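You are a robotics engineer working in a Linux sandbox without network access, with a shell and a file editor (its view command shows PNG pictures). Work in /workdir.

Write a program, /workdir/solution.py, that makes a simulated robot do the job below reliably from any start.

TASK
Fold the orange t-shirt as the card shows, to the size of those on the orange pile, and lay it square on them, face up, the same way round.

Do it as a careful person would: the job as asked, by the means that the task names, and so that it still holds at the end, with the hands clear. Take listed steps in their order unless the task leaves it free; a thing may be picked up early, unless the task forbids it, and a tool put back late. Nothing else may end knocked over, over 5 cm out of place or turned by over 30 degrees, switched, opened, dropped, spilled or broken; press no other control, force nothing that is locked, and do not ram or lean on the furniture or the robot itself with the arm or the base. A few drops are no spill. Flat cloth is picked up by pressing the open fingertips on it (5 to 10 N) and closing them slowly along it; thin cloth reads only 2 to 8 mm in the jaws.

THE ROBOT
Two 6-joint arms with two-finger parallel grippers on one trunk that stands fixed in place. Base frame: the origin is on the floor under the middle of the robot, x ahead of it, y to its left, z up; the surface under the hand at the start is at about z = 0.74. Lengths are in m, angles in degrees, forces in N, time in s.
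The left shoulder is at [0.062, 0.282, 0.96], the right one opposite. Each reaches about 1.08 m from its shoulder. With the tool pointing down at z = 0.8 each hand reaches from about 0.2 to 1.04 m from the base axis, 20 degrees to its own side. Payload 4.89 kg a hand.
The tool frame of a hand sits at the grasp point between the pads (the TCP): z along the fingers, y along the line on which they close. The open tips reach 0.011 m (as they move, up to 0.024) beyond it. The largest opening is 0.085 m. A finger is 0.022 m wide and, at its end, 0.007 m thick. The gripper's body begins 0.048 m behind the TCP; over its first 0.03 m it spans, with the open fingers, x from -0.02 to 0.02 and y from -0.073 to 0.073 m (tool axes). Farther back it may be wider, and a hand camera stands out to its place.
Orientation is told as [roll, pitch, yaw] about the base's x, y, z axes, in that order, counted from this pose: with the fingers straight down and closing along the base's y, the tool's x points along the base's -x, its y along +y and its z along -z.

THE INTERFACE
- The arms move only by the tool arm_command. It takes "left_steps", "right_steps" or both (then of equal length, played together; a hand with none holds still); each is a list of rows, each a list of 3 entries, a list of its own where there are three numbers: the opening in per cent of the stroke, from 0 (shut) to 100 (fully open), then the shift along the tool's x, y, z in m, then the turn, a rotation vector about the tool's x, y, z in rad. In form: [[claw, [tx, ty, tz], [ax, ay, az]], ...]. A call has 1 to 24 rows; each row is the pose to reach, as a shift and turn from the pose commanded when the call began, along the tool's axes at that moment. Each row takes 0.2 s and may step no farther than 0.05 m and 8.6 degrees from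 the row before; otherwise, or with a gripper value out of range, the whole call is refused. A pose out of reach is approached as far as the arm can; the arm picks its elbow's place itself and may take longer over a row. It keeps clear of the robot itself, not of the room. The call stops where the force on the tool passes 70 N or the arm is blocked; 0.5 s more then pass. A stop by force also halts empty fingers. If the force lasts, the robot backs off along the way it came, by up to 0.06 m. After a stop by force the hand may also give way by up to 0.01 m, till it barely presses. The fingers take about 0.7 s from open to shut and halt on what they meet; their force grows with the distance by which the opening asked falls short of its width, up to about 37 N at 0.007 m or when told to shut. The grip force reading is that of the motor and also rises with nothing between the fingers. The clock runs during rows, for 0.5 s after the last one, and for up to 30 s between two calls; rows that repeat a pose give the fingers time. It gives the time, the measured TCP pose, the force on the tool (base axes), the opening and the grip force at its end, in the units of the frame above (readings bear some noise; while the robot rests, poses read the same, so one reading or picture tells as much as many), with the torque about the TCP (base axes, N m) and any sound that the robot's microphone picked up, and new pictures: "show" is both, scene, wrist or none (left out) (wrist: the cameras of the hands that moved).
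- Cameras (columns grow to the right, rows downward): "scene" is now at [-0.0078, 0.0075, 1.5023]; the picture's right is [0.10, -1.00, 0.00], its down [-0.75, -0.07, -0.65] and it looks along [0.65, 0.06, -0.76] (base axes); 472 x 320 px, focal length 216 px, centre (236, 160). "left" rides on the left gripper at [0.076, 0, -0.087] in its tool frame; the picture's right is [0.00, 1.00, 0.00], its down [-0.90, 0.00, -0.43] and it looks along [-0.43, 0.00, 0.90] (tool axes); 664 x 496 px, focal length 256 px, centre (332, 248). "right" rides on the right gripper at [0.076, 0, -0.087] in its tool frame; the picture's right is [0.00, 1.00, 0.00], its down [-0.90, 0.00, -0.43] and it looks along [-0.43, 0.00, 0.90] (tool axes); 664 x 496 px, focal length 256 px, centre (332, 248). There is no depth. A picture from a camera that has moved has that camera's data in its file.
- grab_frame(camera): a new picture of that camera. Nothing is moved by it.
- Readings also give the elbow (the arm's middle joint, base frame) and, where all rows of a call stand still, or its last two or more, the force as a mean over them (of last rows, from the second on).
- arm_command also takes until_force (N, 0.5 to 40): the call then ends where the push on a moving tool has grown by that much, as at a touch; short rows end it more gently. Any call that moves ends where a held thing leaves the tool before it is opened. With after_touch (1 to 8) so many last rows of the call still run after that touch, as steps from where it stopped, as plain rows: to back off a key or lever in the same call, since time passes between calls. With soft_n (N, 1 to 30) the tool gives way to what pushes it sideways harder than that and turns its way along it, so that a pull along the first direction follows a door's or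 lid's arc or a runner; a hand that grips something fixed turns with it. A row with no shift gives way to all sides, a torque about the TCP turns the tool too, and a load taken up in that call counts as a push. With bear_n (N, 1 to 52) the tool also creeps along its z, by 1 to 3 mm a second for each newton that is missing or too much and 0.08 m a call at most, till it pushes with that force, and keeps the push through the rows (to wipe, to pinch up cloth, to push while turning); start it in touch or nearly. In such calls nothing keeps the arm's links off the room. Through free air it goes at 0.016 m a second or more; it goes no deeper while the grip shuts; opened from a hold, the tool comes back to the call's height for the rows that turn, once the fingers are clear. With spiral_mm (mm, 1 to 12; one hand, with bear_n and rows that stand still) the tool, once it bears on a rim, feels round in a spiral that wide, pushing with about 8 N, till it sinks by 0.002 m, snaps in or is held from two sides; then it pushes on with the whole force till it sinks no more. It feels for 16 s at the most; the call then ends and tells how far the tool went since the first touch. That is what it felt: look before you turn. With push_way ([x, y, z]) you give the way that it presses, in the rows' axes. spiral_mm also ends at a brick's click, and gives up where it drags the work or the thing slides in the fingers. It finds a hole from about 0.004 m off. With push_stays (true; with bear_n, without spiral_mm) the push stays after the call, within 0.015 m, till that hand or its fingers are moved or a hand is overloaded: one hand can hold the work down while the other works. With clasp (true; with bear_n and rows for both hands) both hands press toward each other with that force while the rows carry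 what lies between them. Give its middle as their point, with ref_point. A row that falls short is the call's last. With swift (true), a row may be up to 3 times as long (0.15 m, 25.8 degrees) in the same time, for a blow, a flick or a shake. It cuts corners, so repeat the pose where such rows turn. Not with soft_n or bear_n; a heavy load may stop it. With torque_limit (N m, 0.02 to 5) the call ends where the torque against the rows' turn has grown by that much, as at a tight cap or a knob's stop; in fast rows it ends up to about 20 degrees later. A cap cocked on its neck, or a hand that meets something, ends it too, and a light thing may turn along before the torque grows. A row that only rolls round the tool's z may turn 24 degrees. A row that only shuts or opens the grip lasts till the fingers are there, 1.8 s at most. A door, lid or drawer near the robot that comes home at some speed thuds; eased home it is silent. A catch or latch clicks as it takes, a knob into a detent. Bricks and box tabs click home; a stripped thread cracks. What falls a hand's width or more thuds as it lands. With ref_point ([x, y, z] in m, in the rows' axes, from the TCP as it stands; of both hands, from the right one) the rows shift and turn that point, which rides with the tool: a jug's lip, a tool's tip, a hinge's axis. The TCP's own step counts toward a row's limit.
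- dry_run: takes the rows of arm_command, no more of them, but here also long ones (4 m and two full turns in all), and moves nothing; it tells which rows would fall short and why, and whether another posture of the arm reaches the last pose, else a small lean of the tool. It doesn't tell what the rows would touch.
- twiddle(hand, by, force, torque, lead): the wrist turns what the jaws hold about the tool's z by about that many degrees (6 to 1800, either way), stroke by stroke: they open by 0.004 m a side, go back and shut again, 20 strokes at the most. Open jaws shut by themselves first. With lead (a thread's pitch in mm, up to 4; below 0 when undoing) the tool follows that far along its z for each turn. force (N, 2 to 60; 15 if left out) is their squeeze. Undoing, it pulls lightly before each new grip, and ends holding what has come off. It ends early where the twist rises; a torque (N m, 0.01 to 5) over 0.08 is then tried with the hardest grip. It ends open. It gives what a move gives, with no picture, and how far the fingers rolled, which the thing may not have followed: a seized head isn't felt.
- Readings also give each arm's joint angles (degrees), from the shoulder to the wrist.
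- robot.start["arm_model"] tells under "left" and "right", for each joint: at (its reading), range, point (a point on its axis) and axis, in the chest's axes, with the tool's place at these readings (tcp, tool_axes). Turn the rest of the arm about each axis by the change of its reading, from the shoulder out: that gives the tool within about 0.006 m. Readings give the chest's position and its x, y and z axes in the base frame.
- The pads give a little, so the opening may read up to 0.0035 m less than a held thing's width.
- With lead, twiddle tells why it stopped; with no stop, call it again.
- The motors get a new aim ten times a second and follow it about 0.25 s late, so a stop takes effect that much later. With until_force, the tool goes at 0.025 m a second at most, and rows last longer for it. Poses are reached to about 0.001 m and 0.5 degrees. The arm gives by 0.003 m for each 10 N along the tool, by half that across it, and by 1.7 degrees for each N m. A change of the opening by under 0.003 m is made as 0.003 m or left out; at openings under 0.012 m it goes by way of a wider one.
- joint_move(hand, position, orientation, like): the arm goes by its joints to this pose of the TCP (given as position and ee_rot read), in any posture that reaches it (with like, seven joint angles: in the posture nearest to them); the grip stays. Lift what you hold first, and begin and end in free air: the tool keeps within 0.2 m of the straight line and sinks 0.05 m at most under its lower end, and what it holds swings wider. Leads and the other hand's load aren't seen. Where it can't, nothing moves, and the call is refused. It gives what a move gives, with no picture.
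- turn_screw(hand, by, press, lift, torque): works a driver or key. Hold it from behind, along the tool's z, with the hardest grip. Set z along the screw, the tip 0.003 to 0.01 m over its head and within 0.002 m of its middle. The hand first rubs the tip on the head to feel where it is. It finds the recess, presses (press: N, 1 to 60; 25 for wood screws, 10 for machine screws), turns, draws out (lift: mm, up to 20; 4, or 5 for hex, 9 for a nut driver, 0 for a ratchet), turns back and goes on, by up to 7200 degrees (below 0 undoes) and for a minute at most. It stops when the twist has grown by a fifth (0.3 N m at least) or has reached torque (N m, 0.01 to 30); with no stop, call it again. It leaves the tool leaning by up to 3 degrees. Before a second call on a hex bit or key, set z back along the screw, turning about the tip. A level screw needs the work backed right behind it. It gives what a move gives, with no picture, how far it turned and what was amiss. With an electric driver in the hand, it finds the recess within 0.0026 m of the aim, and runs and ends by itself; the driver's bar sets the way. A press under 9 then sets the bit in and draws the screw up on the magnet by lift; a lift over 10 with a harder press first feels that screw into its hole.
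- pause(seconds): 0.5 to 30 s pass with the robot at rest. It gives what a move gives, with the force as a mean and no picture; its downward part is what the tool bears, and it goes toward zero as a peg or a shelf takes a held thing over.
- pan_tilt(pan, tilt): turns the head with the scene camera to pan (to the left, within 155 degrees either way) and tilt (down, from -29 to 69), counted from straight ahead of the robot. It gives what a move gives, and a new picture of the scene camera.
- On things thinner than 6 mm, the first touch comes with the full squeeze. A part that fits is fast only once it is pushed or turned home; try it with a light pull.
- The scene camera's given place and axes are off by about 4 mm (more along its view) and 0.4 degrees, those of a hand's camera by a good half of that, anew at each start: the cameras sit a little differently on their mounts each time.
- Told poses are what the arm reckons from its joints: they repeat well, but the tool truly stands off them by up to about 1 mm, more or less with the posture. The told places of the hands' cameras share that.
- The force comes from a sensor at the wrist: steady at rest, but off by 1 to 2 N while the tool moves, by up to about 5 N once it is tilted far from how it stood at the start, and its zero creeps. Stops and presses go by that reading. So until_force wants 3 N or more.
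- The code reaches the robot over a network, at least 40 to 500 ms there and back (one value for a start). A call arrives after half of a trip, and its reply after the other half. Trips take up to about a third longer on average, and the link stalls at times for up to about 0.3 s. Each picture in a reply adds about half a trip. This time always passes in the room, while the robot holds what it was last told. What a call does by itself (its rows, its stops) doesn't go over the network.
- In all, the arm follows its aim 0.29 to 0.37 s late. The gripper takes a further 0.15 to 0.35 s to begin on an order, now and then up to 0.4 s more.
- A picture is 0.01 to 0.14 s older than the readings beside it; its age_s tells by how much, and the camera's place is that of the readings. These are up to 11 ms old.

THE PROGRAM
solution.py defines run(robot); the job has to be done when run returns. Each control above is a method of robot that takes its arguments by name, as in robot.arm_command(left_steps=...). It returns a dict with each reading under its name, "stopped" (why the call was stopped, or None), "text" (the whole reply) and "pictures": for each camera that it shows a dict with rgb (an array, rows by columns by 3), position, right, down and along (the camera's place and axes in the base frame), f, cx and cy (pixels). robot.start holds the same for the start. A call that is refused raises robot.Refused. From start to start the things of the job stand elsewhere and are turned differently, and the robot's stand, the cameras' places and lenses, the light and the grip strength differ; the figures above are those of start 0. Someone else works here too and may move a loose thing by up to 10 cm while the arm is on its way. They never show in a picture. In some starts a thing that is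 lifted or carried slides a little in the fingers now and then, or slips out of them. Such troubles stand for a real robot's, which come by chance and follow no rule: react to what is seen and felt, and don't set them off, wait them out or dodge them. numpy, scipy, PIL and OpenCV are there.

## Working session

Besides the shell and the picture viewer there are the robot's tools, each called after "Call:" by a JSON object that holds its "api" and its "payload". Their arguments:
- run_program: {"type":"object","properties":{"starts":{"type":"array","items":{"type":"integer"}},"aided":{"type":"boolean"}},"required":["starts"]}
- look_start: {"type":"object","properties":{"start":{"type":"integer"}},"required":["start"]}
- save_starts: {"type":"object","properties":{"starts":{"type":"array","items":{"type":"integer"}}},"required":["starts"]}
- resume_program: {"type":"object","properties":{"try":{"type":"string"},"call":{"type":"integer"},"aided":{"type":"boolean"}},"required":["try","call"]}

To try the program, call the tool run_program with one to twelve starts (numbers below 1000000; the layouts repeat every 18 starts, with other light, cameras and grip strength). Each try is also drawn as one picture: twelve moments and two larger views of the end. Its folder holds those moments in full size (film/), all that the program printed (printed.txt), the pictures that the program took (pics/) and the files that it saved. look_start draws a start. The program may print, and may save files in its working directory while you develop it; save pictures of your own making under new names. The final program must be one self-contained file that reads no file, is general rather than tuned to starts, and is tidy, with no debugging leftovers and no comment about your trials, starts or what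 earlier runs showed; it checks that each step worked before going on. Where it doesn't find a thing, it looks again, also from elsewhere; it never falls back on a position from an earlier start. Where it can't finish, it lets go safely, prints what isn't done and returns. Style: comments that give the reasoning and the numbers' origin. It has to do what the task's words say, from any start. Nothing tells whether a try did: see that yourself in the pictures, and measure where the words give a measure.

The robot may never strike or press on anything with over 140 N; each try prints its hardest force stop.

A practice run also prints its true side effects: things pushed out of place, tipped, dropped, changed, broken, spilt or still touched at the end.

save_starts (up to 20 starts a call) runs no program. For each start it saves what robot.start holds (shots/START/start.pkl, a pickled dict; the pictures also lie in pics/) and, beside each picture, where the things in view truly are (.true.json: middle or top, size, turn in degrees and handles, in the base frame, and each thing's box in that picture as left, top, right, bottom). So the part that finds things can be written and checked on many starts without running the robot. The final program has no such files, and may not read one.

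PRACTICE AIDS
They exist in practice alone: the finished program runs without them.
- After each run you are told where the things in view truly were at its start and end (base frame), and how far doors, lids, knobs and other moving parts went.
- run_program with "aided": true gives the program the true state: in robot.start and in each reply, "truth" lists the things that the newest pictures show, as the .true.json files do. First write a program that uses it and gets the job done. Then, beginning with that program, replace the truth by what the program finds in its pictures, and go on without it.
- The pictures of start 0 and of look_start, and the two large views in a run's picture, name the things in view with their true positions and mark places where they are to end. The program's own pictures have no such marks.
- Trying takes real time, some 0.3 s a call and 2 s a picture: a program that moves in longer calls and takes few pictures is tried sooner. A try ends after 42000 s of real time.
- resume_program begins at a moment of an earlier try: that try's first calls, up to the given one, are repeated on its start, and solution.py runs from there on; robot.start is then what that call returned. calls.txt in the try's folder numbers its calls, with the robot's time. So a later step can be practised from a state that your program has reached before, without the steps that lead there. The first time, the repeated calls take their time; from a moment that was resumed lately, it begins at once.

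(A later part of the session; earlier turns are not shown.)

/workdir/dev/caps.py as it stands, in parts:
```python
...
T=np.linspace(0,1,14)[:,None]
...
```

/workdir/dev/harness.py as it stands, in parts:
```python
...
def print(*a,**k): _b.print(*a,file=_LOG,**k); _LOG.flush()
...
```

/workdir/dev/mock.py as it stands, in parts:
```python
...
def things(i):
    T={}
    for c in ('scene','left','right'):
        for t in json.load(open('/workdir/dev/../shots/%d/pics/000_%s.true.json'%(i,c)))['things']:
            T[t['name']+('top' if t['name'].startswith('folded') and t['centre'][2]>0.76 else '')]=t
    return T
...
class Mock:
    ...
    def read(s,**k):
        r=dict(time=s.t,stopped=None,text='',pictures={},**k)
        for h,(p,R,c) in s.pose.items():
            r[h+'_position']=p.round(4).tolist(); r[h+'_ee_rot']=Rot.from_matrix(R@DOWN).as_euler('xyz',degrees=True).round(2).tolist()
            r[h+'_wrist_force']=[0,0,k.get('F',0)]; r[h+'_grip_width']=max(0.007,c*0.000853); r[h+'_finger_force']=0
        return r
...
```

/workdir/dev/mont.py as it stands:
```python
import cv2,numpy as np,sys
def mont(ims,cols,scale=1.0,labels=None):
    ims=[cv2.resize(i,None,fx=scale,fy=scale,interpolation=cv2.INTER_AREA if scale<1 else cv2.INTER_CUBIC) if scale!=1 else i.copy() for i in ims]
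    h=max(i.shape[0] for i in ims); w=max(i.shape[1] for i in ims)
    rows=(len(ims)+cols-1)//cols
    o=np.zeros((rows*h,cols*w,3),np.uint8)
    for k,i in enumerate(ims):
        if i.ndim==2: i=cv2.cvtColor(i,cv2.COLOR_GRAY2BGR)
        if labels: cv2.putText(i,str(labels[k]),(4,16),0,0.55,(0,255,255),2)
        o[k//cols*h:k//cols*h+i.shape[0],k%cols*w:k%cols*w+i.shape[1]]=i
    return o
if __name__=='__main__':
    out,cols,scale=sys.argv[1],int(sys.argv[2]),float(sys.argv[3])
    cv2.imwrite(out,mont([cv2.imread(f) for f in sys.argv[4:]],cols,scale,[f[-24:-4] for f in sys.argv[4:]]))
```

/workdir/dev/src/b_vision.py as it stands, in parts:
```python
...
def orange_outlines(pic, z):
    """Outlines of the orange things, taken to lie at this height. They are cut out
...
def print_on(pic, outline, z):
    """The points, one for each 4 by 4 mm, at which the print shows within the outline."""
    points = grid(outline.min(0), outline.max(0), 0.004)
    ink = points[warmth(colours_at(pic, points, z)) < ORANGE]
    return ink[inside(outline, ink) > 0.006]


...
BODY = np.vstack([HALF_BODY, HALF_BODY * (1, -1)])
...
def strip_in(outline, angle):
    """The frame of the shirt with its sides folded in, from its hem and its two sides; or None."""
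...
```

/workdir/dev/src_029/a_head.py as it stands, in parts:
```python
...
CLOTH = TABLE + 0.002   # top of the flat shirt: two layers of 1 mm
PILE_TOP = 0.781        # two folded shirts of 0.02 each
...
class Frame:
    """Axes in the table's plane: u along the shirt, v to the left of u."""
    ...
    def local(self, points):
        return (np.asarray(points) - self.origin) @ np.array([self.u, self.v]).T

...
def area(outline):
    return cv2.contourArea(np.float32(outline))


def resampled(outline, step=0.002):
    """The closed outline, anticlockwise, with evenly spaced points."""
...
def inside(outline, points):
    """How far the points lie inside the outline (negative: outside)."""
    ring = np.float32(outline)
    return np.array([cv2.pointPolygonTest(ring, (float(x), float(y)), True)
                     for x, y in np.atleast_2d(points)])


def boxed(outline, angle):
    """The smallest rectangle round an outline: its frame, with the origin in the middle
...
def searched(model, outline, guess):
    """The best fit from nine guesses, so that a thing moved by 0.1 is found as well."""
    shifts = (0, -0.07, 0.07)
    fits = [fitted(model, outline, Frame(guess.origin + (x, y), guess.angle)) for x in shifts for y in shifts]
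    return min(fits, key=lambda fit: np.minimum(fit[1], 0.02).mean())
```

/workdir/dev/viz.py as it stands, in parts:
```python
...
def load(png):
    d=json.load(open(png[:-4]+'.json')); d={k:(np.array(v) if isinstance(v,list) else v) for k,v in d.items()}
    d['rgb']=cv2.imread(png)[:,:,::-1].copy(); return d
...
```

View /workdir/dev/out/a.png

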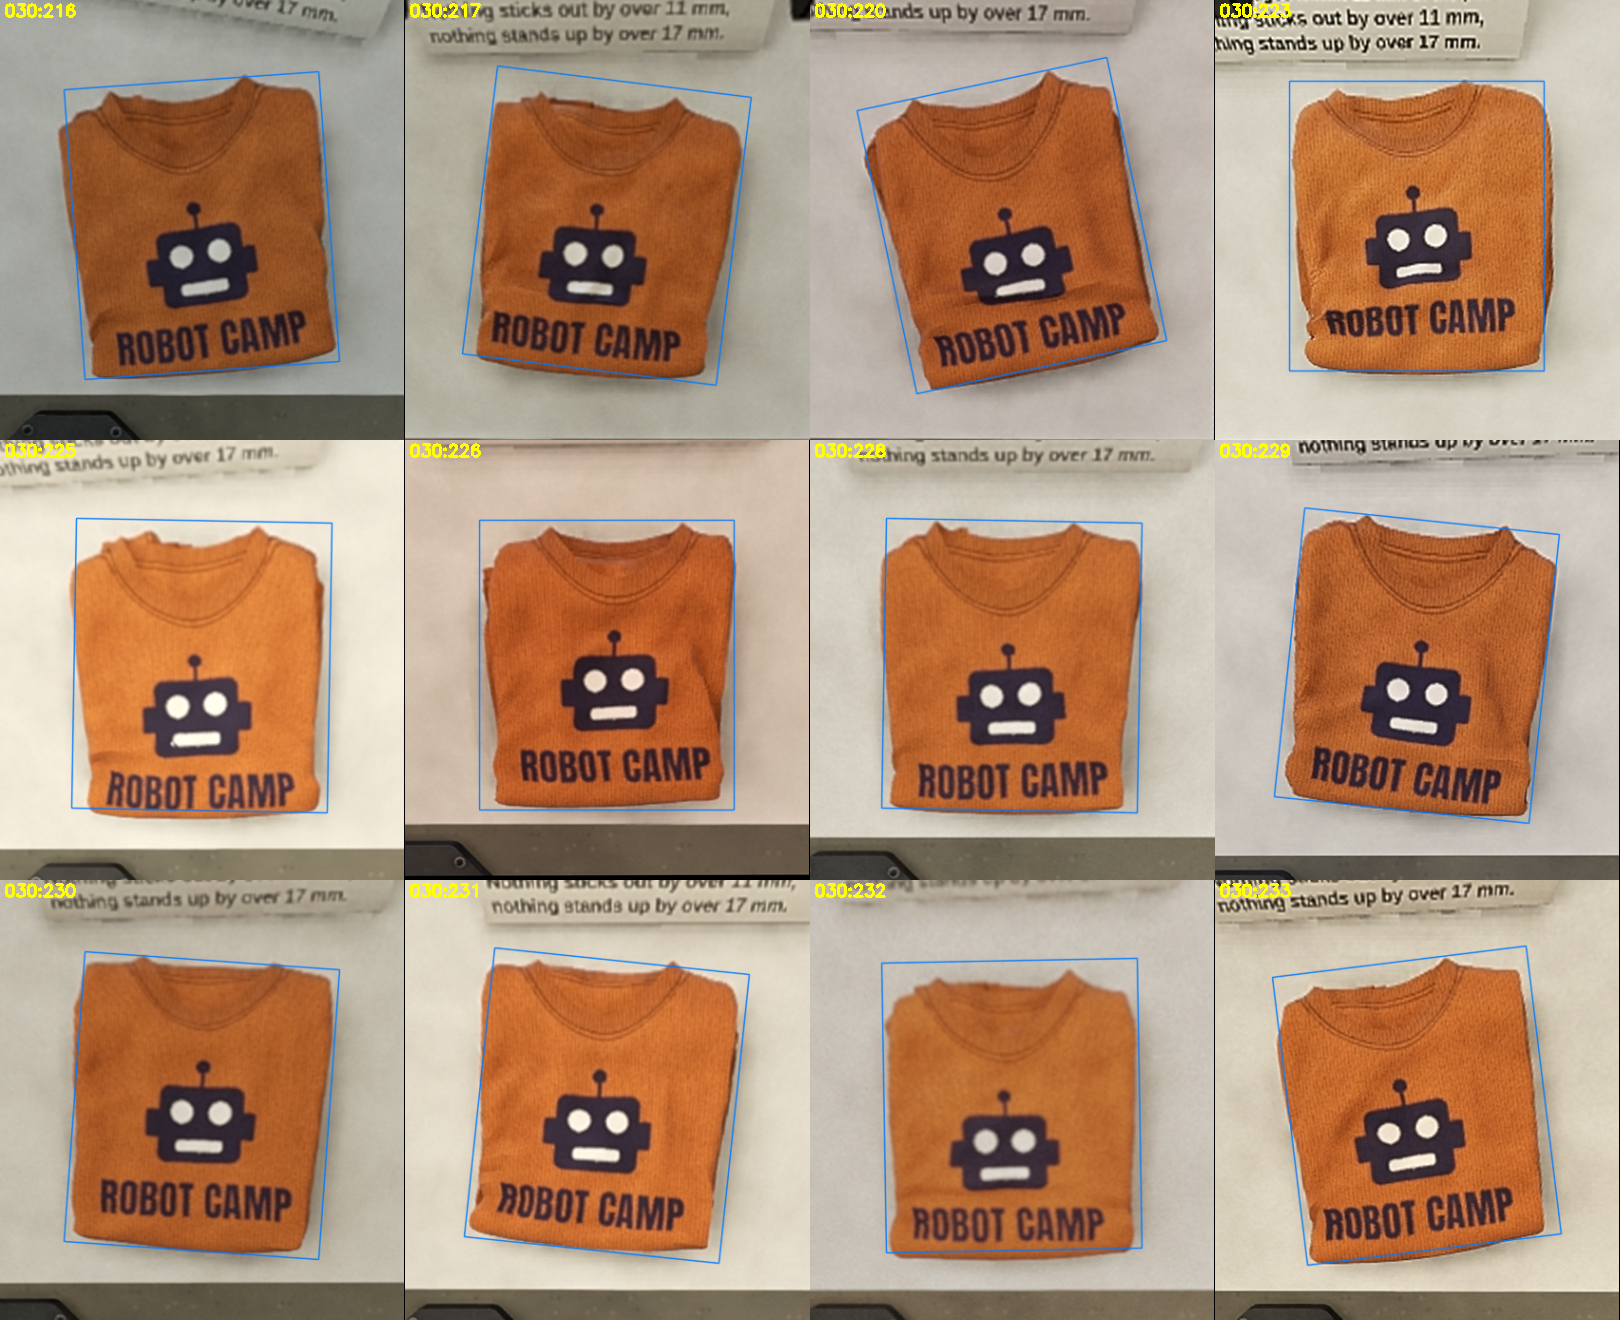

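View /workdir/runs/030_start220/film.png

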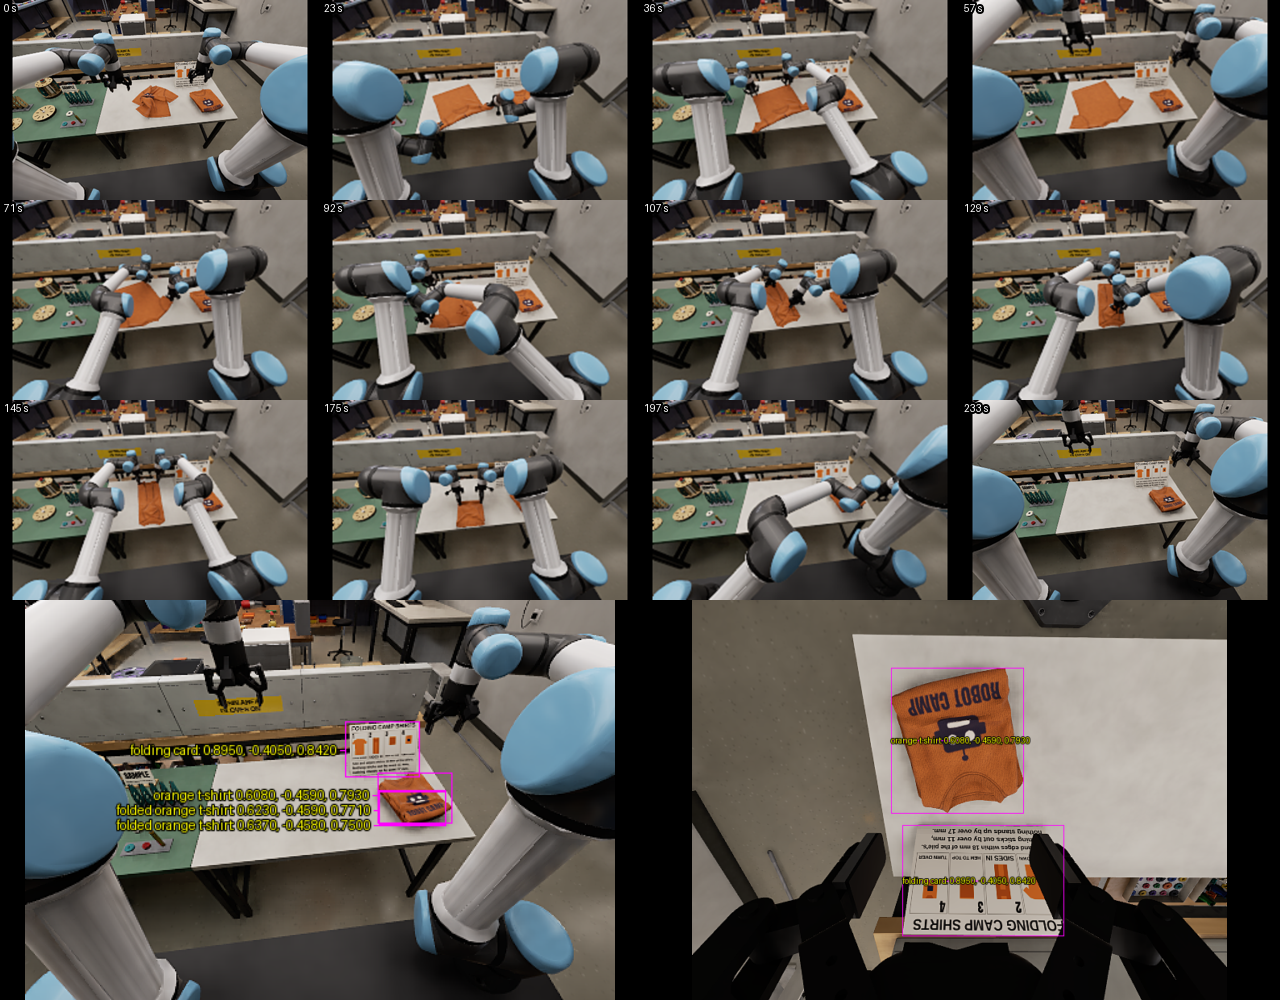

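```bash
cd /workdir/dev; ls ../runs/030_start220 ../runs/030_start220/film ../runs/030_start220/pics; cat endv.py; cat st.py
```

```text
../runs/030_start220:
calls.txt
film
film.png
pics
printed.txt
solution.py

../runs/030_start220/film:
00_0s.png
01_23s.png
02_36s.png
03_57s.png
04_71s.png
05_92s.png
06_107s.png
07_129s.png
08_145s.png
09_175s.png
10_197s.png
11_233s.png

../runs/030_start220/pics:
000_left.json
000_left.png
000_right.json
000_right.png
000_scene.json
000_scene.png
002_left.json
002_left.png
003_right.json
003_right.png
004_left.json
004_left.png
004_right.json
004_right.png
018_left.json
018_left.png
019_left.json
019_left.png
019_right.json
019_right.png
033_left.json
033_left.png
034_right.json
034_right.png
035_left.json
035_left.png
035_right.json
035_right.png
048_left.json
048_left.png
049_right.json
049_right.png
050_left.json
050_left.png
050_right.json
050_right.png
063_left.json
063_left.png
064_left.json
064_left.png
064_right.json
064_right.png
074_left.json
074_left.png
075_left.json
075_left.png
075_right.json
075_right.png
089_left.json
089_left.png
090_right.json
090_right.png
091_left.json
091_left.png
091_right.json
091_right.png
102_right.json
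102_right.png
125_right.json
125_right.png
"""endv.py run_glob: crops of the end views in film.png"""
import sys,glob,cv2,numpy as np
from mont import mont
ims=[];lab=[]
for R in sorted(glob.glob('/workdir/runs/%s'%sys.argv[1]),key=lambda s:int(s.split('start')[-1])):
    im=cv2.imread(R+'/film.png'); ims.append(im[600:900,800:1120]); lab.append(R.split('start')[-1])
cv2.imwrite('/workdir/dev/out/a.png',mont(ims,4,1.3,lab))
"""st.py run_glob index x0,x1,y0,y1 cols scale: the index-th overview picture, rectified and cropped"""
import sys,glob,cv2,numpy as np
from viz import load,ortho
from mont import mont
ims=[];lab=[]; b=eval(sys.argv[3])
for R in sorted(glob.glob('/workdir/runs/%s'%sys.argv[1]),key=lambda s:(s.split('_start')[0],int(s.split('start')[-1]))):
    f=[x for x in sorted(glob.glob(R+'/pics/*left.png')) if '/000_' not in x and load(x)['position'][2]>1.25]
    for k in sys.argv[2].split(','):
        if int(k)>=len(f): continue
        ims.append(ortho(load(f[int(k)]),z=0.745,x=b[:2],y=b[2:],res=0.001,grid=False)); lab.append(R.split('/')[-1].replace('_start',':'))
cv2.imwrite('/workdir/dev/out/a.png',mont(ims,int(sys.argv[4]),float(sys.argv[5]),lab))
```

```bash
cd /workdir/dev; cat > meas.py <<'EOF'
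"""meas.py run_glob: pack size on the table (6th overview) and the end outline in the pile's true frame"""
import sys,glob,numpy as np
from viz import load
from mock import things
exec(''.join(open(f).read() for f in sorted(glob.glob('src/*.py'))))
for R in sorted(glob.glob('/workdir/runs/%s'%sys.argv[1]),key=lambda s:(s.split('_start')[0],int(s.split('start')[-1]))):
    n=int(R.split('start')[-1]); t=things(n%18)['folded orange t-shirttop']; F=Frame(t['centre'][:2],t['yaw']+90)
    L=[x for x in sorted(glob.glob(R+'/pics/*left.png')) if '/000_' not in x and load(x)['position'][2]>1.25]
    o=[o for o in orange_outlines(load(L[-1]),CLOTH+0.006) if area(o)>0.035 and abs(o[:,1].mean())<0.2 and o[:,0].mean()<0.9]
    s=''
    if o:
        o=resampled(o[0]); f,l,w=boxed(o,0); a,b=f.local(o).T
        s='pack %.3f x %.3f  widths'%(l,w)+''.join(' %.3f'%np.ptp(b[abs(a-x)<0.01]) for x in (0.04,0.08,0.12,0.16,0.2,l-0.02))
    p=load([x for x in sorted(glob.glob(R+'/pics/*right.png')) if load(x)['position'][2]>1.15][-1])
    o=[o for o in orange_outlines(p,0.791) if inside(o,F.origin)[0]>0][0]; a,b=F.local(resampled(o)).T
    ink=F.local(print_on(p,o,0.80))
    print(R.split('/')[-1],s,'| far %.3f near %.3f left %.3f right %.3f'%(a.max(),a.min(),b.max(),b.min()),'| ink %.3f %.3f'%tuple(ink.mean(0)))
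EOF
python meas.py '029_*'; python meas.py '030_*'; grep -h truth ../runs/029_start9[1235]/log.txt | tail -3 | cut -c1-700; for d in ../runs/029_*; do grep -h truth $d/log.txt | tail -1 | grep -o "'size': [^]]*]\|'top_z': [0-9.]*\|'centre': [^]]*]" | tr '\n' ' '; echo; done
```

```text
029_start91 pack 0.251 x 0.214  widths 0.204 0.208 0.212 0.212 0.212 0.213 | far 0.119 near -0.136 left 0.116 right -0.113 | ink -0.036 -0.005
029_start92 pack 0.250 x 0.205  widths 0.200 0.203 0.204 0.203 0.201 0.203 | far 0.110 near -0.126 left 0.104 right -0.112 | ink -0.053 -0.007
029_start93 pack 0.242 x 0.217  widths 0.209 0.211 0.214 0.215 0.215 0.215 | far 0.127 near -0.126 left 0.112 right -0.121 | ink -0.031 -0.000
029_start95 pack 0.244 x 0.208  widths 0.202 0.206 0.208 0.206 0.205 0.206 | far 0.125 near -0.122 left 0.111 right -0.110 | ink -0.033 0.003
029_start96 pack 0.242 x 0.214  widths 0.212 0.210 0.212 0.211 0.209 0.207 | far 0.126 near -0.120 left 0.113 right -0.110 | ink -0.025 -0.004
029_start97 pack 0.248 x 0.214  widths 0.206 0.204 0.210 0.209 0.208 0.210 | far 0.107 near -0.133 left 0.094 right -0.120 | ink -0.051 -0.010
029_start98 pack 0.246 x 0.200  widths 0.192 0.194 0.196 0.198 0.198 0.200 | far 0.128 near -0.117 left 0.102 right -0.106 | ink -0.032 -0.000
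029_start101 pack 0.252 x 0.213  widths 0.203 0.208 0.211 0.211 0.211 0.210 | far 0.120 near -0.126 left 0.120 right -0.097 | ink -0.036 0.013
029_start109 pack 0.253 x 0.209  widths 0.202 0.204 0.207 0.208 0.207 0.209 | far 0.130 near -0.116 left 0.107 right -0.124 | ink -0.039 -0.010
029_start115 pack 0.249 x 0.218  widths 0.208 0.206 0.212 0.215 0.217 0.218 | far 0.125 near -0.128 left 0.117 right -0.122 | ink -0.038 0.002
029_start133 pack 0.250 x 0.216  widths 0.213 0.214 0.215 0.214 0.211 0.209 | far 0.126 near -0.120 left 0.129 right -0.100 | ink -0.029 0.019
029_start151 pack 0.241 x 0.211  widths 0.200 0.206 0.208 0.211 0.209 0.209 | far 0.126 near -0.132 left 0.120 right -0.106 | ink -0.025 0.013
030_start216 pack 0.253 x 0.210  widths 0.203 0.204 0.206 0.208 0.208 0.210 | far 0.124 near -0.125 left 0.115 right -0.105 | ink -0.050 0.003
030_start217 pack 0.248 x 0.194  widths 0.186 0.188 0.189 0.190 0.192 0.194 | far 0.114 near -0.128 left 0.108 right -0.106 | ink -0.044 0.006
030_start220 pack 0.253 x 0.206  widths 0.201 0.199 0.201 0.205 0.205 0.206 | far 0.122 near -0.126 left 0.111 right -0.107 | ink -0.049 0.004
030_start223 pack 0.244 x 0.206  widths 0.204 0.205 0.206 0.202 0.203 0.201 | far 0.123 near -0.125 left 0.105 right -0.115 | ink -0.029 -0.002
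030_start225 pack 0.252 x 0.201  widths 0.191 0.198 0.201 0.200 0.196 0.195 | far 0.118 near -0.129 left 0.113 right -0.102 | ink -0.055 0.003
030_start226 pack 0.246 x 0.201  widths 0.198 0.191 0.193 0.194 0.197 0.199 | far 0.120 near -0.120 left 0.105 right -0.109 | ink -0.029 -0.009
030_start228 pack 0.250 x 0.205  widths 0.203 0.202 0.202 0.202 0.200 0.199 | far 0.121 near -0.125 left 0.112 right -0.108 | ink -0.047 0.002
030_start229 pack 0.252 x 0.208  widths 0.204 0.203 0.204 0.207 0.208 0.206 | far 0.125 near -0.123 left 0.109 right -0.109 | ink -0.048 -0.003
030_start230 pack 0.243 x 0.203  widths 0.196 0.198 0.201 0.202 0.202 0.201 | far 0.124 near -0.123 left 0.114 right -0.106 | ink -0.027 0.000
030_start231 pack 0.253 x 0.212  widths 0.201 0.205 0.209 0.210 0.211 0.212 | far 0.127 near -0.122 left 0.115 right -0.104 | ink -0.032 0.006
030_start232 pack 0.249 x 0.212  widths 0.200 0.202 0.206 0.208 0.210 0.212 | far 0.113 near -0.130 left 0.106 right -0.106 | ink -0.044 0.006
030_start233 pack 0.248 x 0.205  widths 0.201 0.201 0.203 0.203 0.203 0.205 | far 0.121 near -0.128 left 0.112 right -0.101 | ink -0.041 0.009
   truth {'centre': [0.664, -0.373, 0.978], 'corners': [[0.679, -0.277, 1.03], [0.623, -0.276, 0.872], [0.634, -0.467, 0.863], [0.677, -0.477, 0.946]], 'top_z': 1.09, 'own_corners': [[0.665, -0.322, 0.855], [0.67, -0.432, 0.854], [0.671, -0.341, 0.959], [0.647, -0.406, 0.96]], 'lies_open': 0.07, 'neck': [0.686, -0.37, 0.858]}
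   truth {'centre': [0.581, -0.371, 0.793], 'corners': [[0.692, -0.263, 0.789], [0.481, -0.27, 0.792], [0.474, -0.471, 0.799], [0.696, -0.47, 0.784]], 'top_z': 0.811, 'own_corners': [[0.697, -0.326, 0.785], [0.69, -0.426, 0.787], [0.612, -0.338, 0.796], [0.596, -0.402, 0.787]], 'lies_open': 0.28, 'neck': [0.705, -0.365, 0.783]}
   truth {'centre': [0.581, -0.371, 0.793], 'corners': [[0.692, -0.263, 0.789], [0.481, -0.27, 0.792], [0.474, -0.471, 0.799], [0.696, -0.47, 0.784]], 'top_z': 0.811, 'own_corners': [[0.697, -0.326, 0.785], [0.69, -0.426, 0.787], [0.612, -0.338, 0.796], [0.596, -0.402, 0.787]], 'lies_open': 0.28, 'neck': [0.705, -0.365, 0.783]}
'centre': [0.612, -0.364, 0.793] 'top_z': 0.812 
'centre': [0.619, -0.503, 0.793] 'top_z': 0.812 
'centre': [0.618, -0.55, 0.793] 'top_z': 0.811 
'centre': [0.621, -0.539, 0.793] 'top_z': 0.813 
'centre': [0.612, -0.545, 0.794] 'top_z': 0.815 
'centre': [0.607, -0.494, 0.793] 'top_z': 0.813 
'centre': [0.584, -0.492, 0.794] 'top_z': 0.814 
'centre': [0.58, -0.388, 0.792] 'top_z': 0.812 
'centre': [0.581, -0.371, 0.793] 'top_z': 0.811 
'centre': [0.584, -0.45, 0.793] 'top_z': 0.811 
'centre': [0.601, -0.556, 0.795] 'top_z': 0.815 
'centre': [0.584, -0.38, 0.793] 'top_z': 0.813 
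```

```bash
cd /workdir/dev; cat > cor.py <<'EOF'
import sys,glob,ast,numpy as np
from mock import things
exec(open('src/a_head.py').read())
np.set_printoptions(precision=0,suppress=True,linewidth=200)
for R in sorted(glob.glob('/workdir/runs/%s'%sys.argv[1]),key=lambda s:(s.split('_start')[0],int(s.split('start')[-1]))):
    n=int(R.split('start')[-1]); t=things(n%18)['folded orange t-shirttop']; F=Frame(t['centre'][:2],t['yaw']+90)
    L=open(R+'/log.txt').read().split('\n'); T=ast.literal_eval([l for l in L if l.startswith('   truth')][-1][9:])
    c=F.local(np.array(T['corners'])[:,:2])*1000; c=c[np.argsort(np.arctan2(c[:,1],c[:,0]))]
    pk=[l for l in L if l.startswith('note pack')][-1].split()[2:4]
    print(n,'pack %.0f x %.0f'%tuple(1000*float(x) for x in pk),'corners',c.ravel(),'w near %.0f far %.0f'%(c[3,1]-c[0,1],c[2,1]-c[1,1]),'neck',F.local(T['neck'][:2])*1000,'mid',F.local(T['centre'][:2])*1000,T['top_z'])
EOF
python cor.py '029_*'; python cor.py '027_*'; python - <<'EOF'
import json
for t in json.load(open('/workdir/shots/0/pics/000_scene.true.json'))['things']:
    if 'shirt' in t['name']: print(t)
EOF
```

```text
91 pack 254 x 217 corners [-114. -107.  106.  -98.   78.  111. -126.   91.] w near 198 far 209 neck [108.   8.] mid [-16.   0.] 0.813
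92 pack 253 x 207 corners [-114. -105.   92. -103.   98.  104. -117.   97.] w near 202 far 207 neck [98. -1.] mid [-16.  -2.] 0.814
93 pack 245 x 219 corners [-111. -107.  115. -113.  112.  102. -109.   95.] w near 202 far 215 neck [122.   0.] mid [-4. -5.] 0.812
95 pack 246 x 210 corners [-113. -101.  109.  -96.  101.  111. -110.  100.] w near 201 far 207 neck [116.   9.] mid [-8.  1.] 0.811
96 pack 244 x 217 corners [-109. -101.  122. -104.  116.  104. -111.   95.] w near 196 far 208 neck [126.   1.] mid [-3.  1.] 0.811
97 pack 251 x 216 corners [-122. -107.   82. -110.   77.   96. -126.   93.] w near 200 far 206 neck [ 90. -10.] mid [-27.  -6.] 0.815
98 pack 249 x 203 corners [-108. -100.  113.  -95.  107.  101. -117.   90.] w near 190 far 196 neck [117.   7.] mid [-5. -0.] 0.813
101 pack 255 x 215 corners [-110.  -97.   98.  -93.   90.  110. -119.  109.] w near 207 far 204 neck [104.  10.] mid [-16.   8.] 0.812
109 pack 256 x 211 corners [-109.  -98.  109. -113.  105.  107. -111.   93.] w near 191 far 219 neck [115.  -8.] mid [-3. -7.] 0.812
115 pack 252 x 221 corners [-112. -106.  110. -106.   98.  103. -118.  101.] w near 207 far 209 neck [114.   9.] mid [-10.   0.] 0.811
133 pack 253 x 219 corners [-104.  -97.  112.  -92.  121.  104. -114.   99.] w near 196 far 196 neck [106.  30.] mid [-7. 11.] 0.813
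151 pack 243 x 213 corners [-116.  -99.  109.  -93.  102.  106. -125.   95.] w near 194 far 199 neck [114.  22.] mid [-16.   5.] 0.815
66 pack 259 x 202 corners [-119.  -90.   98.  -98.  109.   83. -121.   89.] w near 179 far 181 neck [103.  12.] mid [-14.  -0.] 0.812
67 pack 259 x 194 corners [-119.  -86.  110.  -96.  108.   84. -107.   93.] w near 179 far 180 neck [107.  -3.] mid [-10.  -3.] 0.813
68 pack 260 x 197 corners [-116.  -94.  113.  -95.  115.   84. -121.   85.] w near 179 far 180 neck [96.  5.] mid [-16.  -3.] 0.817
69 pack 257 x 193 corners [-109.  -95.  122.  -89.  115.   99. -115.   84.] w near 179 far 187 neck [105.   9.] mid [-6. -1.] 0.813
70 pack 257 x 197 corners [-102.  -93.  114.  -99.  107.   83. -109.   94.] w near 187 far 182 neck [110.   1.] mid [-6.  0.] 0.811
71 pack 254 x 189 corners [-121.  -87.  114.  -73.  104.   96. -122.   89.] w near 175 far 169 neck [95. 11.] mid [-18.   2.] 0.812
72 pack 259 x 199 corners [-116.  -87.  116.  -88.  110.   98. -117.   90.] w near 177 far 186 neck [97.  4.] mid [-14.   1.] 0.813
73 pack 255 x 193 corners [-107.  -96.  111.  -76.   95.   91. -119.   83.] w near 179 far 167 neck [103.   2.] mid [-11.   1.] 0.816
76 pack 254 x 193 corners [-114.  -88.  120.  -90.  122.   81. -118.   89.] w near 178 far 171 neck [98.  1.] mid [-12.   2.] 0.812
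79 pack 257 x 191 corners [-124.  -90.   70.  -95.   75.   82. -127.   95.] w near 185 far 177 neck [78. -2.] mid [-36.   2.] 0.821
81 pack 253 x 195 corners [-108.  -95.  109. -106.  107.   99. -108.   89.] w near 184 far 205 neck [101. -12.] mid [-11.  -5.] 0.812
82 pack 260 x 195 corners [-107.  -89.  127.  -80.  115.   98. -117.   91.] w near 180 far 178 neck [104.  13.] mid [-7.  7.] 0.813
{'name': 'orange t-shirt', 'centre': [0.636, 0.08, 0.751], 'corners': [[0.609, 0.257, 0.742], [0.478, -0.074, 0.742], [0.691, -0.143, 0.742], [0.825, 0.123, 0.749]], 'top_z': 0.792, 'own_corners': [[0.534, 0.212, 0.742], [0.478, -0.074, 0.742], [0.702, -0.138, 0.741], [0.622, 0.257, 0.741]], 'lies_open': 0.54, 'neck': [0.808, 0.122, 0.742], 'box': [196, 132, 282, 194]}
{'name': 'folded orange t-shirt', 'centre': [0.584, -0.321, 0.771], 'size': [0.215, 0.244, 0.021], 'yaw': -86.0, 'tilt': 0, 'foot_top_z': [0.761, 0.781], 'box': [299, 152, 358, 197]}
{'name': 'folded orange t-shirt', 'centre': [0.597, -0.325, 0.75], 'size': [0.215, 0.244, 0.021], 'yaw': -88.0, 'tilt': 0, 'foot_top_z': [0.738, 0.762], 'box': [302, 168, 356, 198]}
```

```bash
cd /workdir/dev; cat > folds.py <<'EOF'
"""folds.py run_glob narrow: where the two side folds came to lie, less their planned lines (mm, + is wider)"""
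import sys,glob,numpy as np
from viz import load
from mock import things
exec(''.join(open(f).read() for f in sorted(glob.glob('src/*.py'))))
np.set_printoptions(precision=0,suppress=True,linewidth=200)
A=[]
for g,narrow in zip(sys.argv[1::2],sys.argv[2::2]):
  for R in sorted(glob.glob('/workdir/runs/%s'%g),key=lambda s:(s.split('_start')[0],int(s.split('start')[-1]))):
    L=[x for x in sorted(glob.glob(R+'/pics/*left.png')) if '/000_' not in x and load(x)['position'][2]>1.25]
    Rr=[x for x in sorted(glob.glob(R+'/pics/*right.png')) if '/000_' not in x and load(x)['position'][2]>1.17]
    def out(k,z=CLOTH): return resampled(max([o for o in orange_outlines(load(L[k]),z) if area(o)>0.035 and abs(o[:,1].mean()-0.05)<0.2 and o[:,0].mean()<0.9],key=area))
    def pw(k):
        return [boxed(o,0)[2] for o in orange_outlines(load(Rr[k]),PILE_TOP-0.016) if area(o)>0.035 and o[:,1].mean()<-0.25 and area(o)<0.06][0]
    f2,_=searched(BODY,out(2),Frame((0.446,0.01),21)); f3,_=searched(BODY[BODY[:,1]>-0.09],out(3),f2)
    xs=(0.07,0.15,0.25,0.35,0.45)
    def edge(o,f,s):
        a,b=f.local(o).T; return np.array([(b*s)[abs(a-x)<0.01].max() for x in xs])
    plan=lambda w: w/2-float(narrow)-0.003*(np.array(xs)-0.15)/0.31
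    e1=edge(out(3),f2,-1)-plan(pw(1)); e1b=edge(out(4),f3,-1)-plan(pw(1)); e2=edge(out(4),f3,1)-plan(pw(2))
    w5=edge(out(5),strip_in(out(5),0),1)+edge(out(5),strip_in(out(5),0),-1)
    print(R.split('/')[-1],'pile %.0f %.0f'%(1e3*pw(1),1e3*pw(2)),'shift',f2.local(f3.origin)*1e3,'e1',e1*1e3,'e1b',e1b*1e3,'e2',e2*1e3,'strip',w5*1e3)
    A.append(np.r_[e1[1:].mean(),e1b[1:].mean(),e2[1:].mean(),w5[1:].mean()-2*plan(pw(1))[1:].mean(),pw(1)])
A=np.array(A)*1e3; np.set_printoptions(precision=2); print(A.mean(0),A.std(0)); print(np.corrcoef(A.T))
EOF
python folds.py '029_*' 0.001 '030_*' 0.003
```

```text
029_start91 pile 216 216 shift [ 4. -7.] e1 [-3. -1. -1. -0. -1.] e1b [-12.  -9. -10.  -9. -11.] e2 [3. 2. 5. 8. 4.] strip [207. 208. 209. 212. 203.]
029_start92 pile 212 212 shift [  5. -10.] e1 [ 0.  1.  2.  2. -0.] e1b [-16. -14. -13. -13. -17.] e2 [2. 2. 3. 6. 9.] strip [199. 199. 199. 200. 197.]
029_start93 pile 219 219 shift [  5. -11.] e1 [0. 0. 2. 2. 0.] e1b [-12. -12. -10.  -9. -11.] e2 [-1.  1.  5.  7.  8.] strip [207. 207. 211. 213. 212.]
029_start95 pile 214 214 shift [ 6. -8.] e1 [4. 4. 3. 5. 2.] e1b [ -7.  -6.  -8.  -9. -13.] e2 [-1. -1.  2.  6.  5.] strip [206. 205. 206. 206. 200.]
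029_start96 pile 215 216 shift [ 7. -9.] e1 [-3. -1.  2.  4.  2.] e1b [-15. -13. -11. -10. -13.] e2 [ 0.  1.  5. 10.  9.] strip [201. 202. 205. 213. 208.]
029_start97 pile 214 214 shift [ 3. -7.] e1 [2. 3. 3. 8. 8.] e1b [-9. -8. -7. -2. -3.] e2 [ 0. -0.  2.  4.  5.] strip [204. 205. 207. 212. 210.]
029_start98 pile 213 212 shift [  7. -14.] e1 [-2. -1.  2.  3.  1.] e1b [-14. -10. -12. -12. -15.] e2 [-4. -2.  0.  1.  1.] strip [196. 199. 198. 199. 194.]
029_start101 pile 215 215 shift [ 4. -7.] e1 [ 2.  3.  4. 10. 10.] e1b [-8. -6. -7. -4. -7.] e2 [1. 1. 3. 4. 3.] strip [209. 208. 208. 212. 206.]
029_start109 pile 216 216 shift [ 5. -6.] e1 [-8. -3.  2.  5.  7.] e1b [-19. -14. -10.  -8.  -8.] e2 [2. 2. 3. 3. 3.] strip [201. 202. 205. 207. 207.]
029_start115 pile 214 214 shift [  3. -12.] e1 [ 3.  3.  6. 10. 12.] e1b [-9. -5. -3.  0. -0.] e2 [2. 3. 6. 5. 5.] strip [206. 210. 213. 216. 215.]
029_start133 pile 216 215 shift [  5. -15.] e1 [ 7.  6.  7.  9. 10.] e1b [-18. -18. -14. -12. -13.] e2 [-6.  1.  9. 12. 17.] strip [192. 197. 207. 212. 214.]
029_start151 pile 215 215 shift [ 4. -7.] e1 [ 2.  2.  5.  8. 11.] e1b [-10.  -8.  -8.  -7.  -7.] e2 [-4.  1.  3.  7.  4.] strip [199. 205. 207. 213. 206.]
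030_start216 pile 214 214 shift [ 5. -8.] e1 [ 4.  4.  4.  9. 14.] e1b [ -9.  -7. -10.  -7.  -6.] e2 [ 3.  3.  6. 11.  9.] strip [205. 206. 204. 211. 207.]
030_start217 pile 213 213 shift [ 6. -8.] e1 [-2. -1.  1.  1. -0.] e1b [-16. -15. -13. -13. -15.] e2 [-3. -3. -2. -2. -3.] strip [191. 190. 191. 191. 187.]
030_start220 pile 215 214 shift [ 4. -9.] e1 [ 2.  3.  5. 10. 11.] e1b [-12. -10.  -9.  -6.  -8.] e2 [-3. -1.  3.  7. 10.] strip [197. 198. 202. 209. 206.]
030_start223 pile 213 212 shift [  7. -13.] e1 [6. 6. 7. 9. 6.] e1b [-10.  -8.  -8.  -7. -12.] e2 [-1.  0.  4.  8. 14.] strip [197. 199. 201. 206. 205.]
030_start225 pile 213 213 shift [  7. -10.] e1 [ 3.  2.  1.  1. -4.] e1b [-12. -10. -11. -11. -14.] e2 [2. 1. 3. 3. 2.] strip [198. 198. 198. 198. 191.]
030_start226 pile 212 212 shift [  4. -10.] e1 [-8. -6. -3. -0. -1.] e1b [-20. -16. -15. -12. -14.] e2 [4. 5. 5. 6. 6.] strip [193. 195. 196. 198. 195.]
030_start228 pile 213 213 shift [ 4. -7.] e1 [-5. -4. -4. -4. -5.] e1b [-16. -15. -15. -16. -18.] e2 [3. 3. 5. 8. 6.] strip [199. 197. 197. 198. 192.]
030_start229 pile 214 214 shift [ 3. -9.] e1 [ 4.  6.  7. 12. 13.] e1b [-8. -6. -5. -2. -4.] e2 [ 1.  1.  2.  6. 11.] strip [204. 204. 205. 211. 210.]
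030_start230 pile 214 214 shift [  4. -12.] e1 [-6. -3. -0.  1.  1.] e1b [-21. -16. -13. -10. -11.] e2 [3. 5. 6. 8. 9.] strip [194. 197. 200. 203. 203.]
030_start231 pile 213 214 shift [ 4. -9.] e1 [5. 5. 5. 6. 3.] e1b [ -7.  -6.  -6.  -5. -10.] e2 [ 2.  2.  5.  9. 10.] strip [206. 205. 206. 210. 204.]
030_start232 pile 214 213 shift [ 3. -9.] e1 [5. 6. 6. 9. 7.] e1b [-8. -5. -6. -4. -8.] e2 [-1. -0.  3.  6.  9.] strip [204. 204. 204. 209. 204.]
030_start233 pile 214 215 shift [  4. -11.] e1 [1. 4. 5. 6. 4.] e1b [-10.  -7.  -8.  -7. -10.] e2 [-1.  0.  2.  5.  6.] strip [198. 201. 202. 206. 200.]
[  3.61  -9.59   4.43  -3.51 214.21] [3.73 3.61 2.49 4.32 1.45]
[[ 1.    0.75  0.23  0.75  0.1 ]
 [ 0.75  1.   -0.    0.85  0.11]
 [ 0.23 -0.    1.    0.52  0.25]
 [ 0.75  0.85  0.52  1.    0.24]
 [ 0.1   0.11  0.25  0.24  1.  ]]
```

```bash
cd /workdir/dev; cat > folds2.py <<'EOF'
import sys,glob,numpy as np
from viz import load
exec(''.join(open(f).read() for f in sorted(glob.glob('src/*.py'))))
np.set_printoptions(precision=0,suppress=True,linewidth=200)
for g in sys.argv[1:]:
  for R in sorted(glob.glob('/workdir/runs/%s'%g),key=lambda s:(s.split('_start')[0],int(s.split('start')[-1]))):
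    L=[x for x in sorted(glob.glob(R+'/pics/*left.png')) if '/000_' not in x and load(x)['position'][2]>1.25]
    def out(k,z=CLOTH): return resampled(max([o for o in orange_outlines(load(L[k]),z) if area(o)>0.035 and abs(o[:,1].mean()-0.05)<0.2 and o[:,0].mean()<0.9],key=area))
    O={k:out(k) for k in (2,3,4)}
    f2,_=searched(BODY,O[2],Frame((0.446,0.01),21)); f3,m=searched(BODY[BODY[:,1]>-0.09],O[3],f2)
    xs=(0.28,0.36,0.45)
    def edge(o,f,s):
        a,b=f.local(o).T; return np.array([(b*s)[abs(a-x)<0.01].max() for x in xs])*1e3
    def peaks(o,f):
        a,b=f.local(o).T; r=[]
        for s in (1,-1):
            k=np.flatnonzero((b*s>0.03)&(b*s<0.08)); k=k[np.argmin(a[k])]; r+=[a[k],b[k]]
        return np.array(r)*1e3
    print(R.split('/')[-1],'L',*[edge(O[k],f2,1) for k in O],'R',*[edge(O[k],f2,-1) for k in O],'peaks',*[peaks(O[k],f2) for k in O],'turn %.1f'%(f3.angle-f2.angle))
EOF
python folds2.py '030_*'; python st.py '030_start2[12][67]' 2,3,4 0.3,1.05,-0.35,0.45 3 0.65
```

```text
030_start216 L [176. 175. 175.] [168. 166. 165.] [ 99. 102. 100.] R [175. 175. 175.] [109. 112. 115.] [105. 106. 107.] peaks [ -3.  54.   3. -58.] [  7.  47.  10. -65.] [ 10.  53.  12. -60.] turn -0.5
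030_start217 L [174. 173. 172.] [170. 168. 167.] [91. 89. 86.] R [172. 172. 172.] [104. 103. 100.] [99. 98. 96.] peaks [  4.  56.   7. -52.] [ 13.  52.  13. -57.] [ 16.  59.  13. -50.] turn -0.3
030_start220 L [177. 175. 176.] [171. 169. 170.] [ 99. 102. 103.] R [176. 176. 175.] [110. 113. 112.] [104. 104. 102.] peaks [ -3.  53.  -1. -56.] [  4.  49.   5. -61.] [  6.  55.   7. -57.] turn 0.2
030_start223 L [176. 175. 176.] [168. 166. 166.] [ 95.  99. 103.] R [175. 175. 174.] [110. 110. 106.] [106. 105. 100.] peaks [ -4.  53.  -1. -54.] [  5.  48.   5. -62.] [  8.  55.   8. -58.] turn 0.2
030_start225 L [177. 176. 174.] [172. 170. 170.] [97. 98. 96.] R [176. 176. 175.] [104. 102.  97.] [100.  98.  94.] peaks [  2.  53.   3. -55.] [  9.  47.  10. -64.] [ 11.  55.  11. -56.] turn 0.5
030_start226 L [177. 176. 178.] [171. 169. 170.] [99. 99. 99.] R [178. 178. 177.] [100. 101.  99.] [96. 97. 94.] peaks [ -5.  55.  -0. -56.] [  1.  49.   5. -63.] [  3.  54.   6. -59.] turn 0.4
030_start228 L [177. 175. 174.] [173. 169. 167.] [100. 101.  99.] R [176. 175. 175.] [99. 97. 96.] [96. 95. 92.] peaks [  0.  55.   2. -56.] [  4.  50.   8. -61.] [  7.  57.   9. -55.] turn -0.3
030_start229 L [175. 174. 172.] [171. 169. 168.] [ 96. 101. 104.] R [174. 174. 171.] [112. 114. 114.] [107. 108. 105.] peaks [ -1.  52.   2. -56.] [  6.  46.   7. -63.] [ 11.  54.  11. -58.] turn 0.0
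030_start230 L [177. 177. 177.] [170. 170. 169.] [101. 103. 103.] R [176. 177. 177.] [104. 104. 102.] [100. 100.  98.] peaks [ -1.  53.   2. -56.] [  6.  49.   6. -63.] [  8.  54.   7. -57.] turn 0.6
030_start231 L [177. 176. 177.] [172. 169. 171.] [101. 104. 104.] R [177. 177. 177.] [108. 108. 103.] [105. 104.  98.] peaks [ -6.  52.  -4. -55.] [ -1.  50.   0. -62.] [  2.  55.   3. -58.] turn 0.3
030_start232 L [178. 176. 177.] [173. 170. 170.] [ 99. 101. 102.] R [177. 177. 177.] [110. 111. 108.] [105. 105. 100.] peaks [ -4.  53.  -0. -55.] [  3.  51.   2. -60.] [  4.  55.   5. -55.] turn 0.2
030_start233 L [178. 175. 176.] [172. 169. 170.] [ 98. 100. 100.] R [176. 176. 177.] [108. 108. 105.] [104. 103.  98.] peaks [ -1.  56.   0. -52.] [  6.  50.   4. -58.] [  6.  56.   5. -54.] turn 0.6
```

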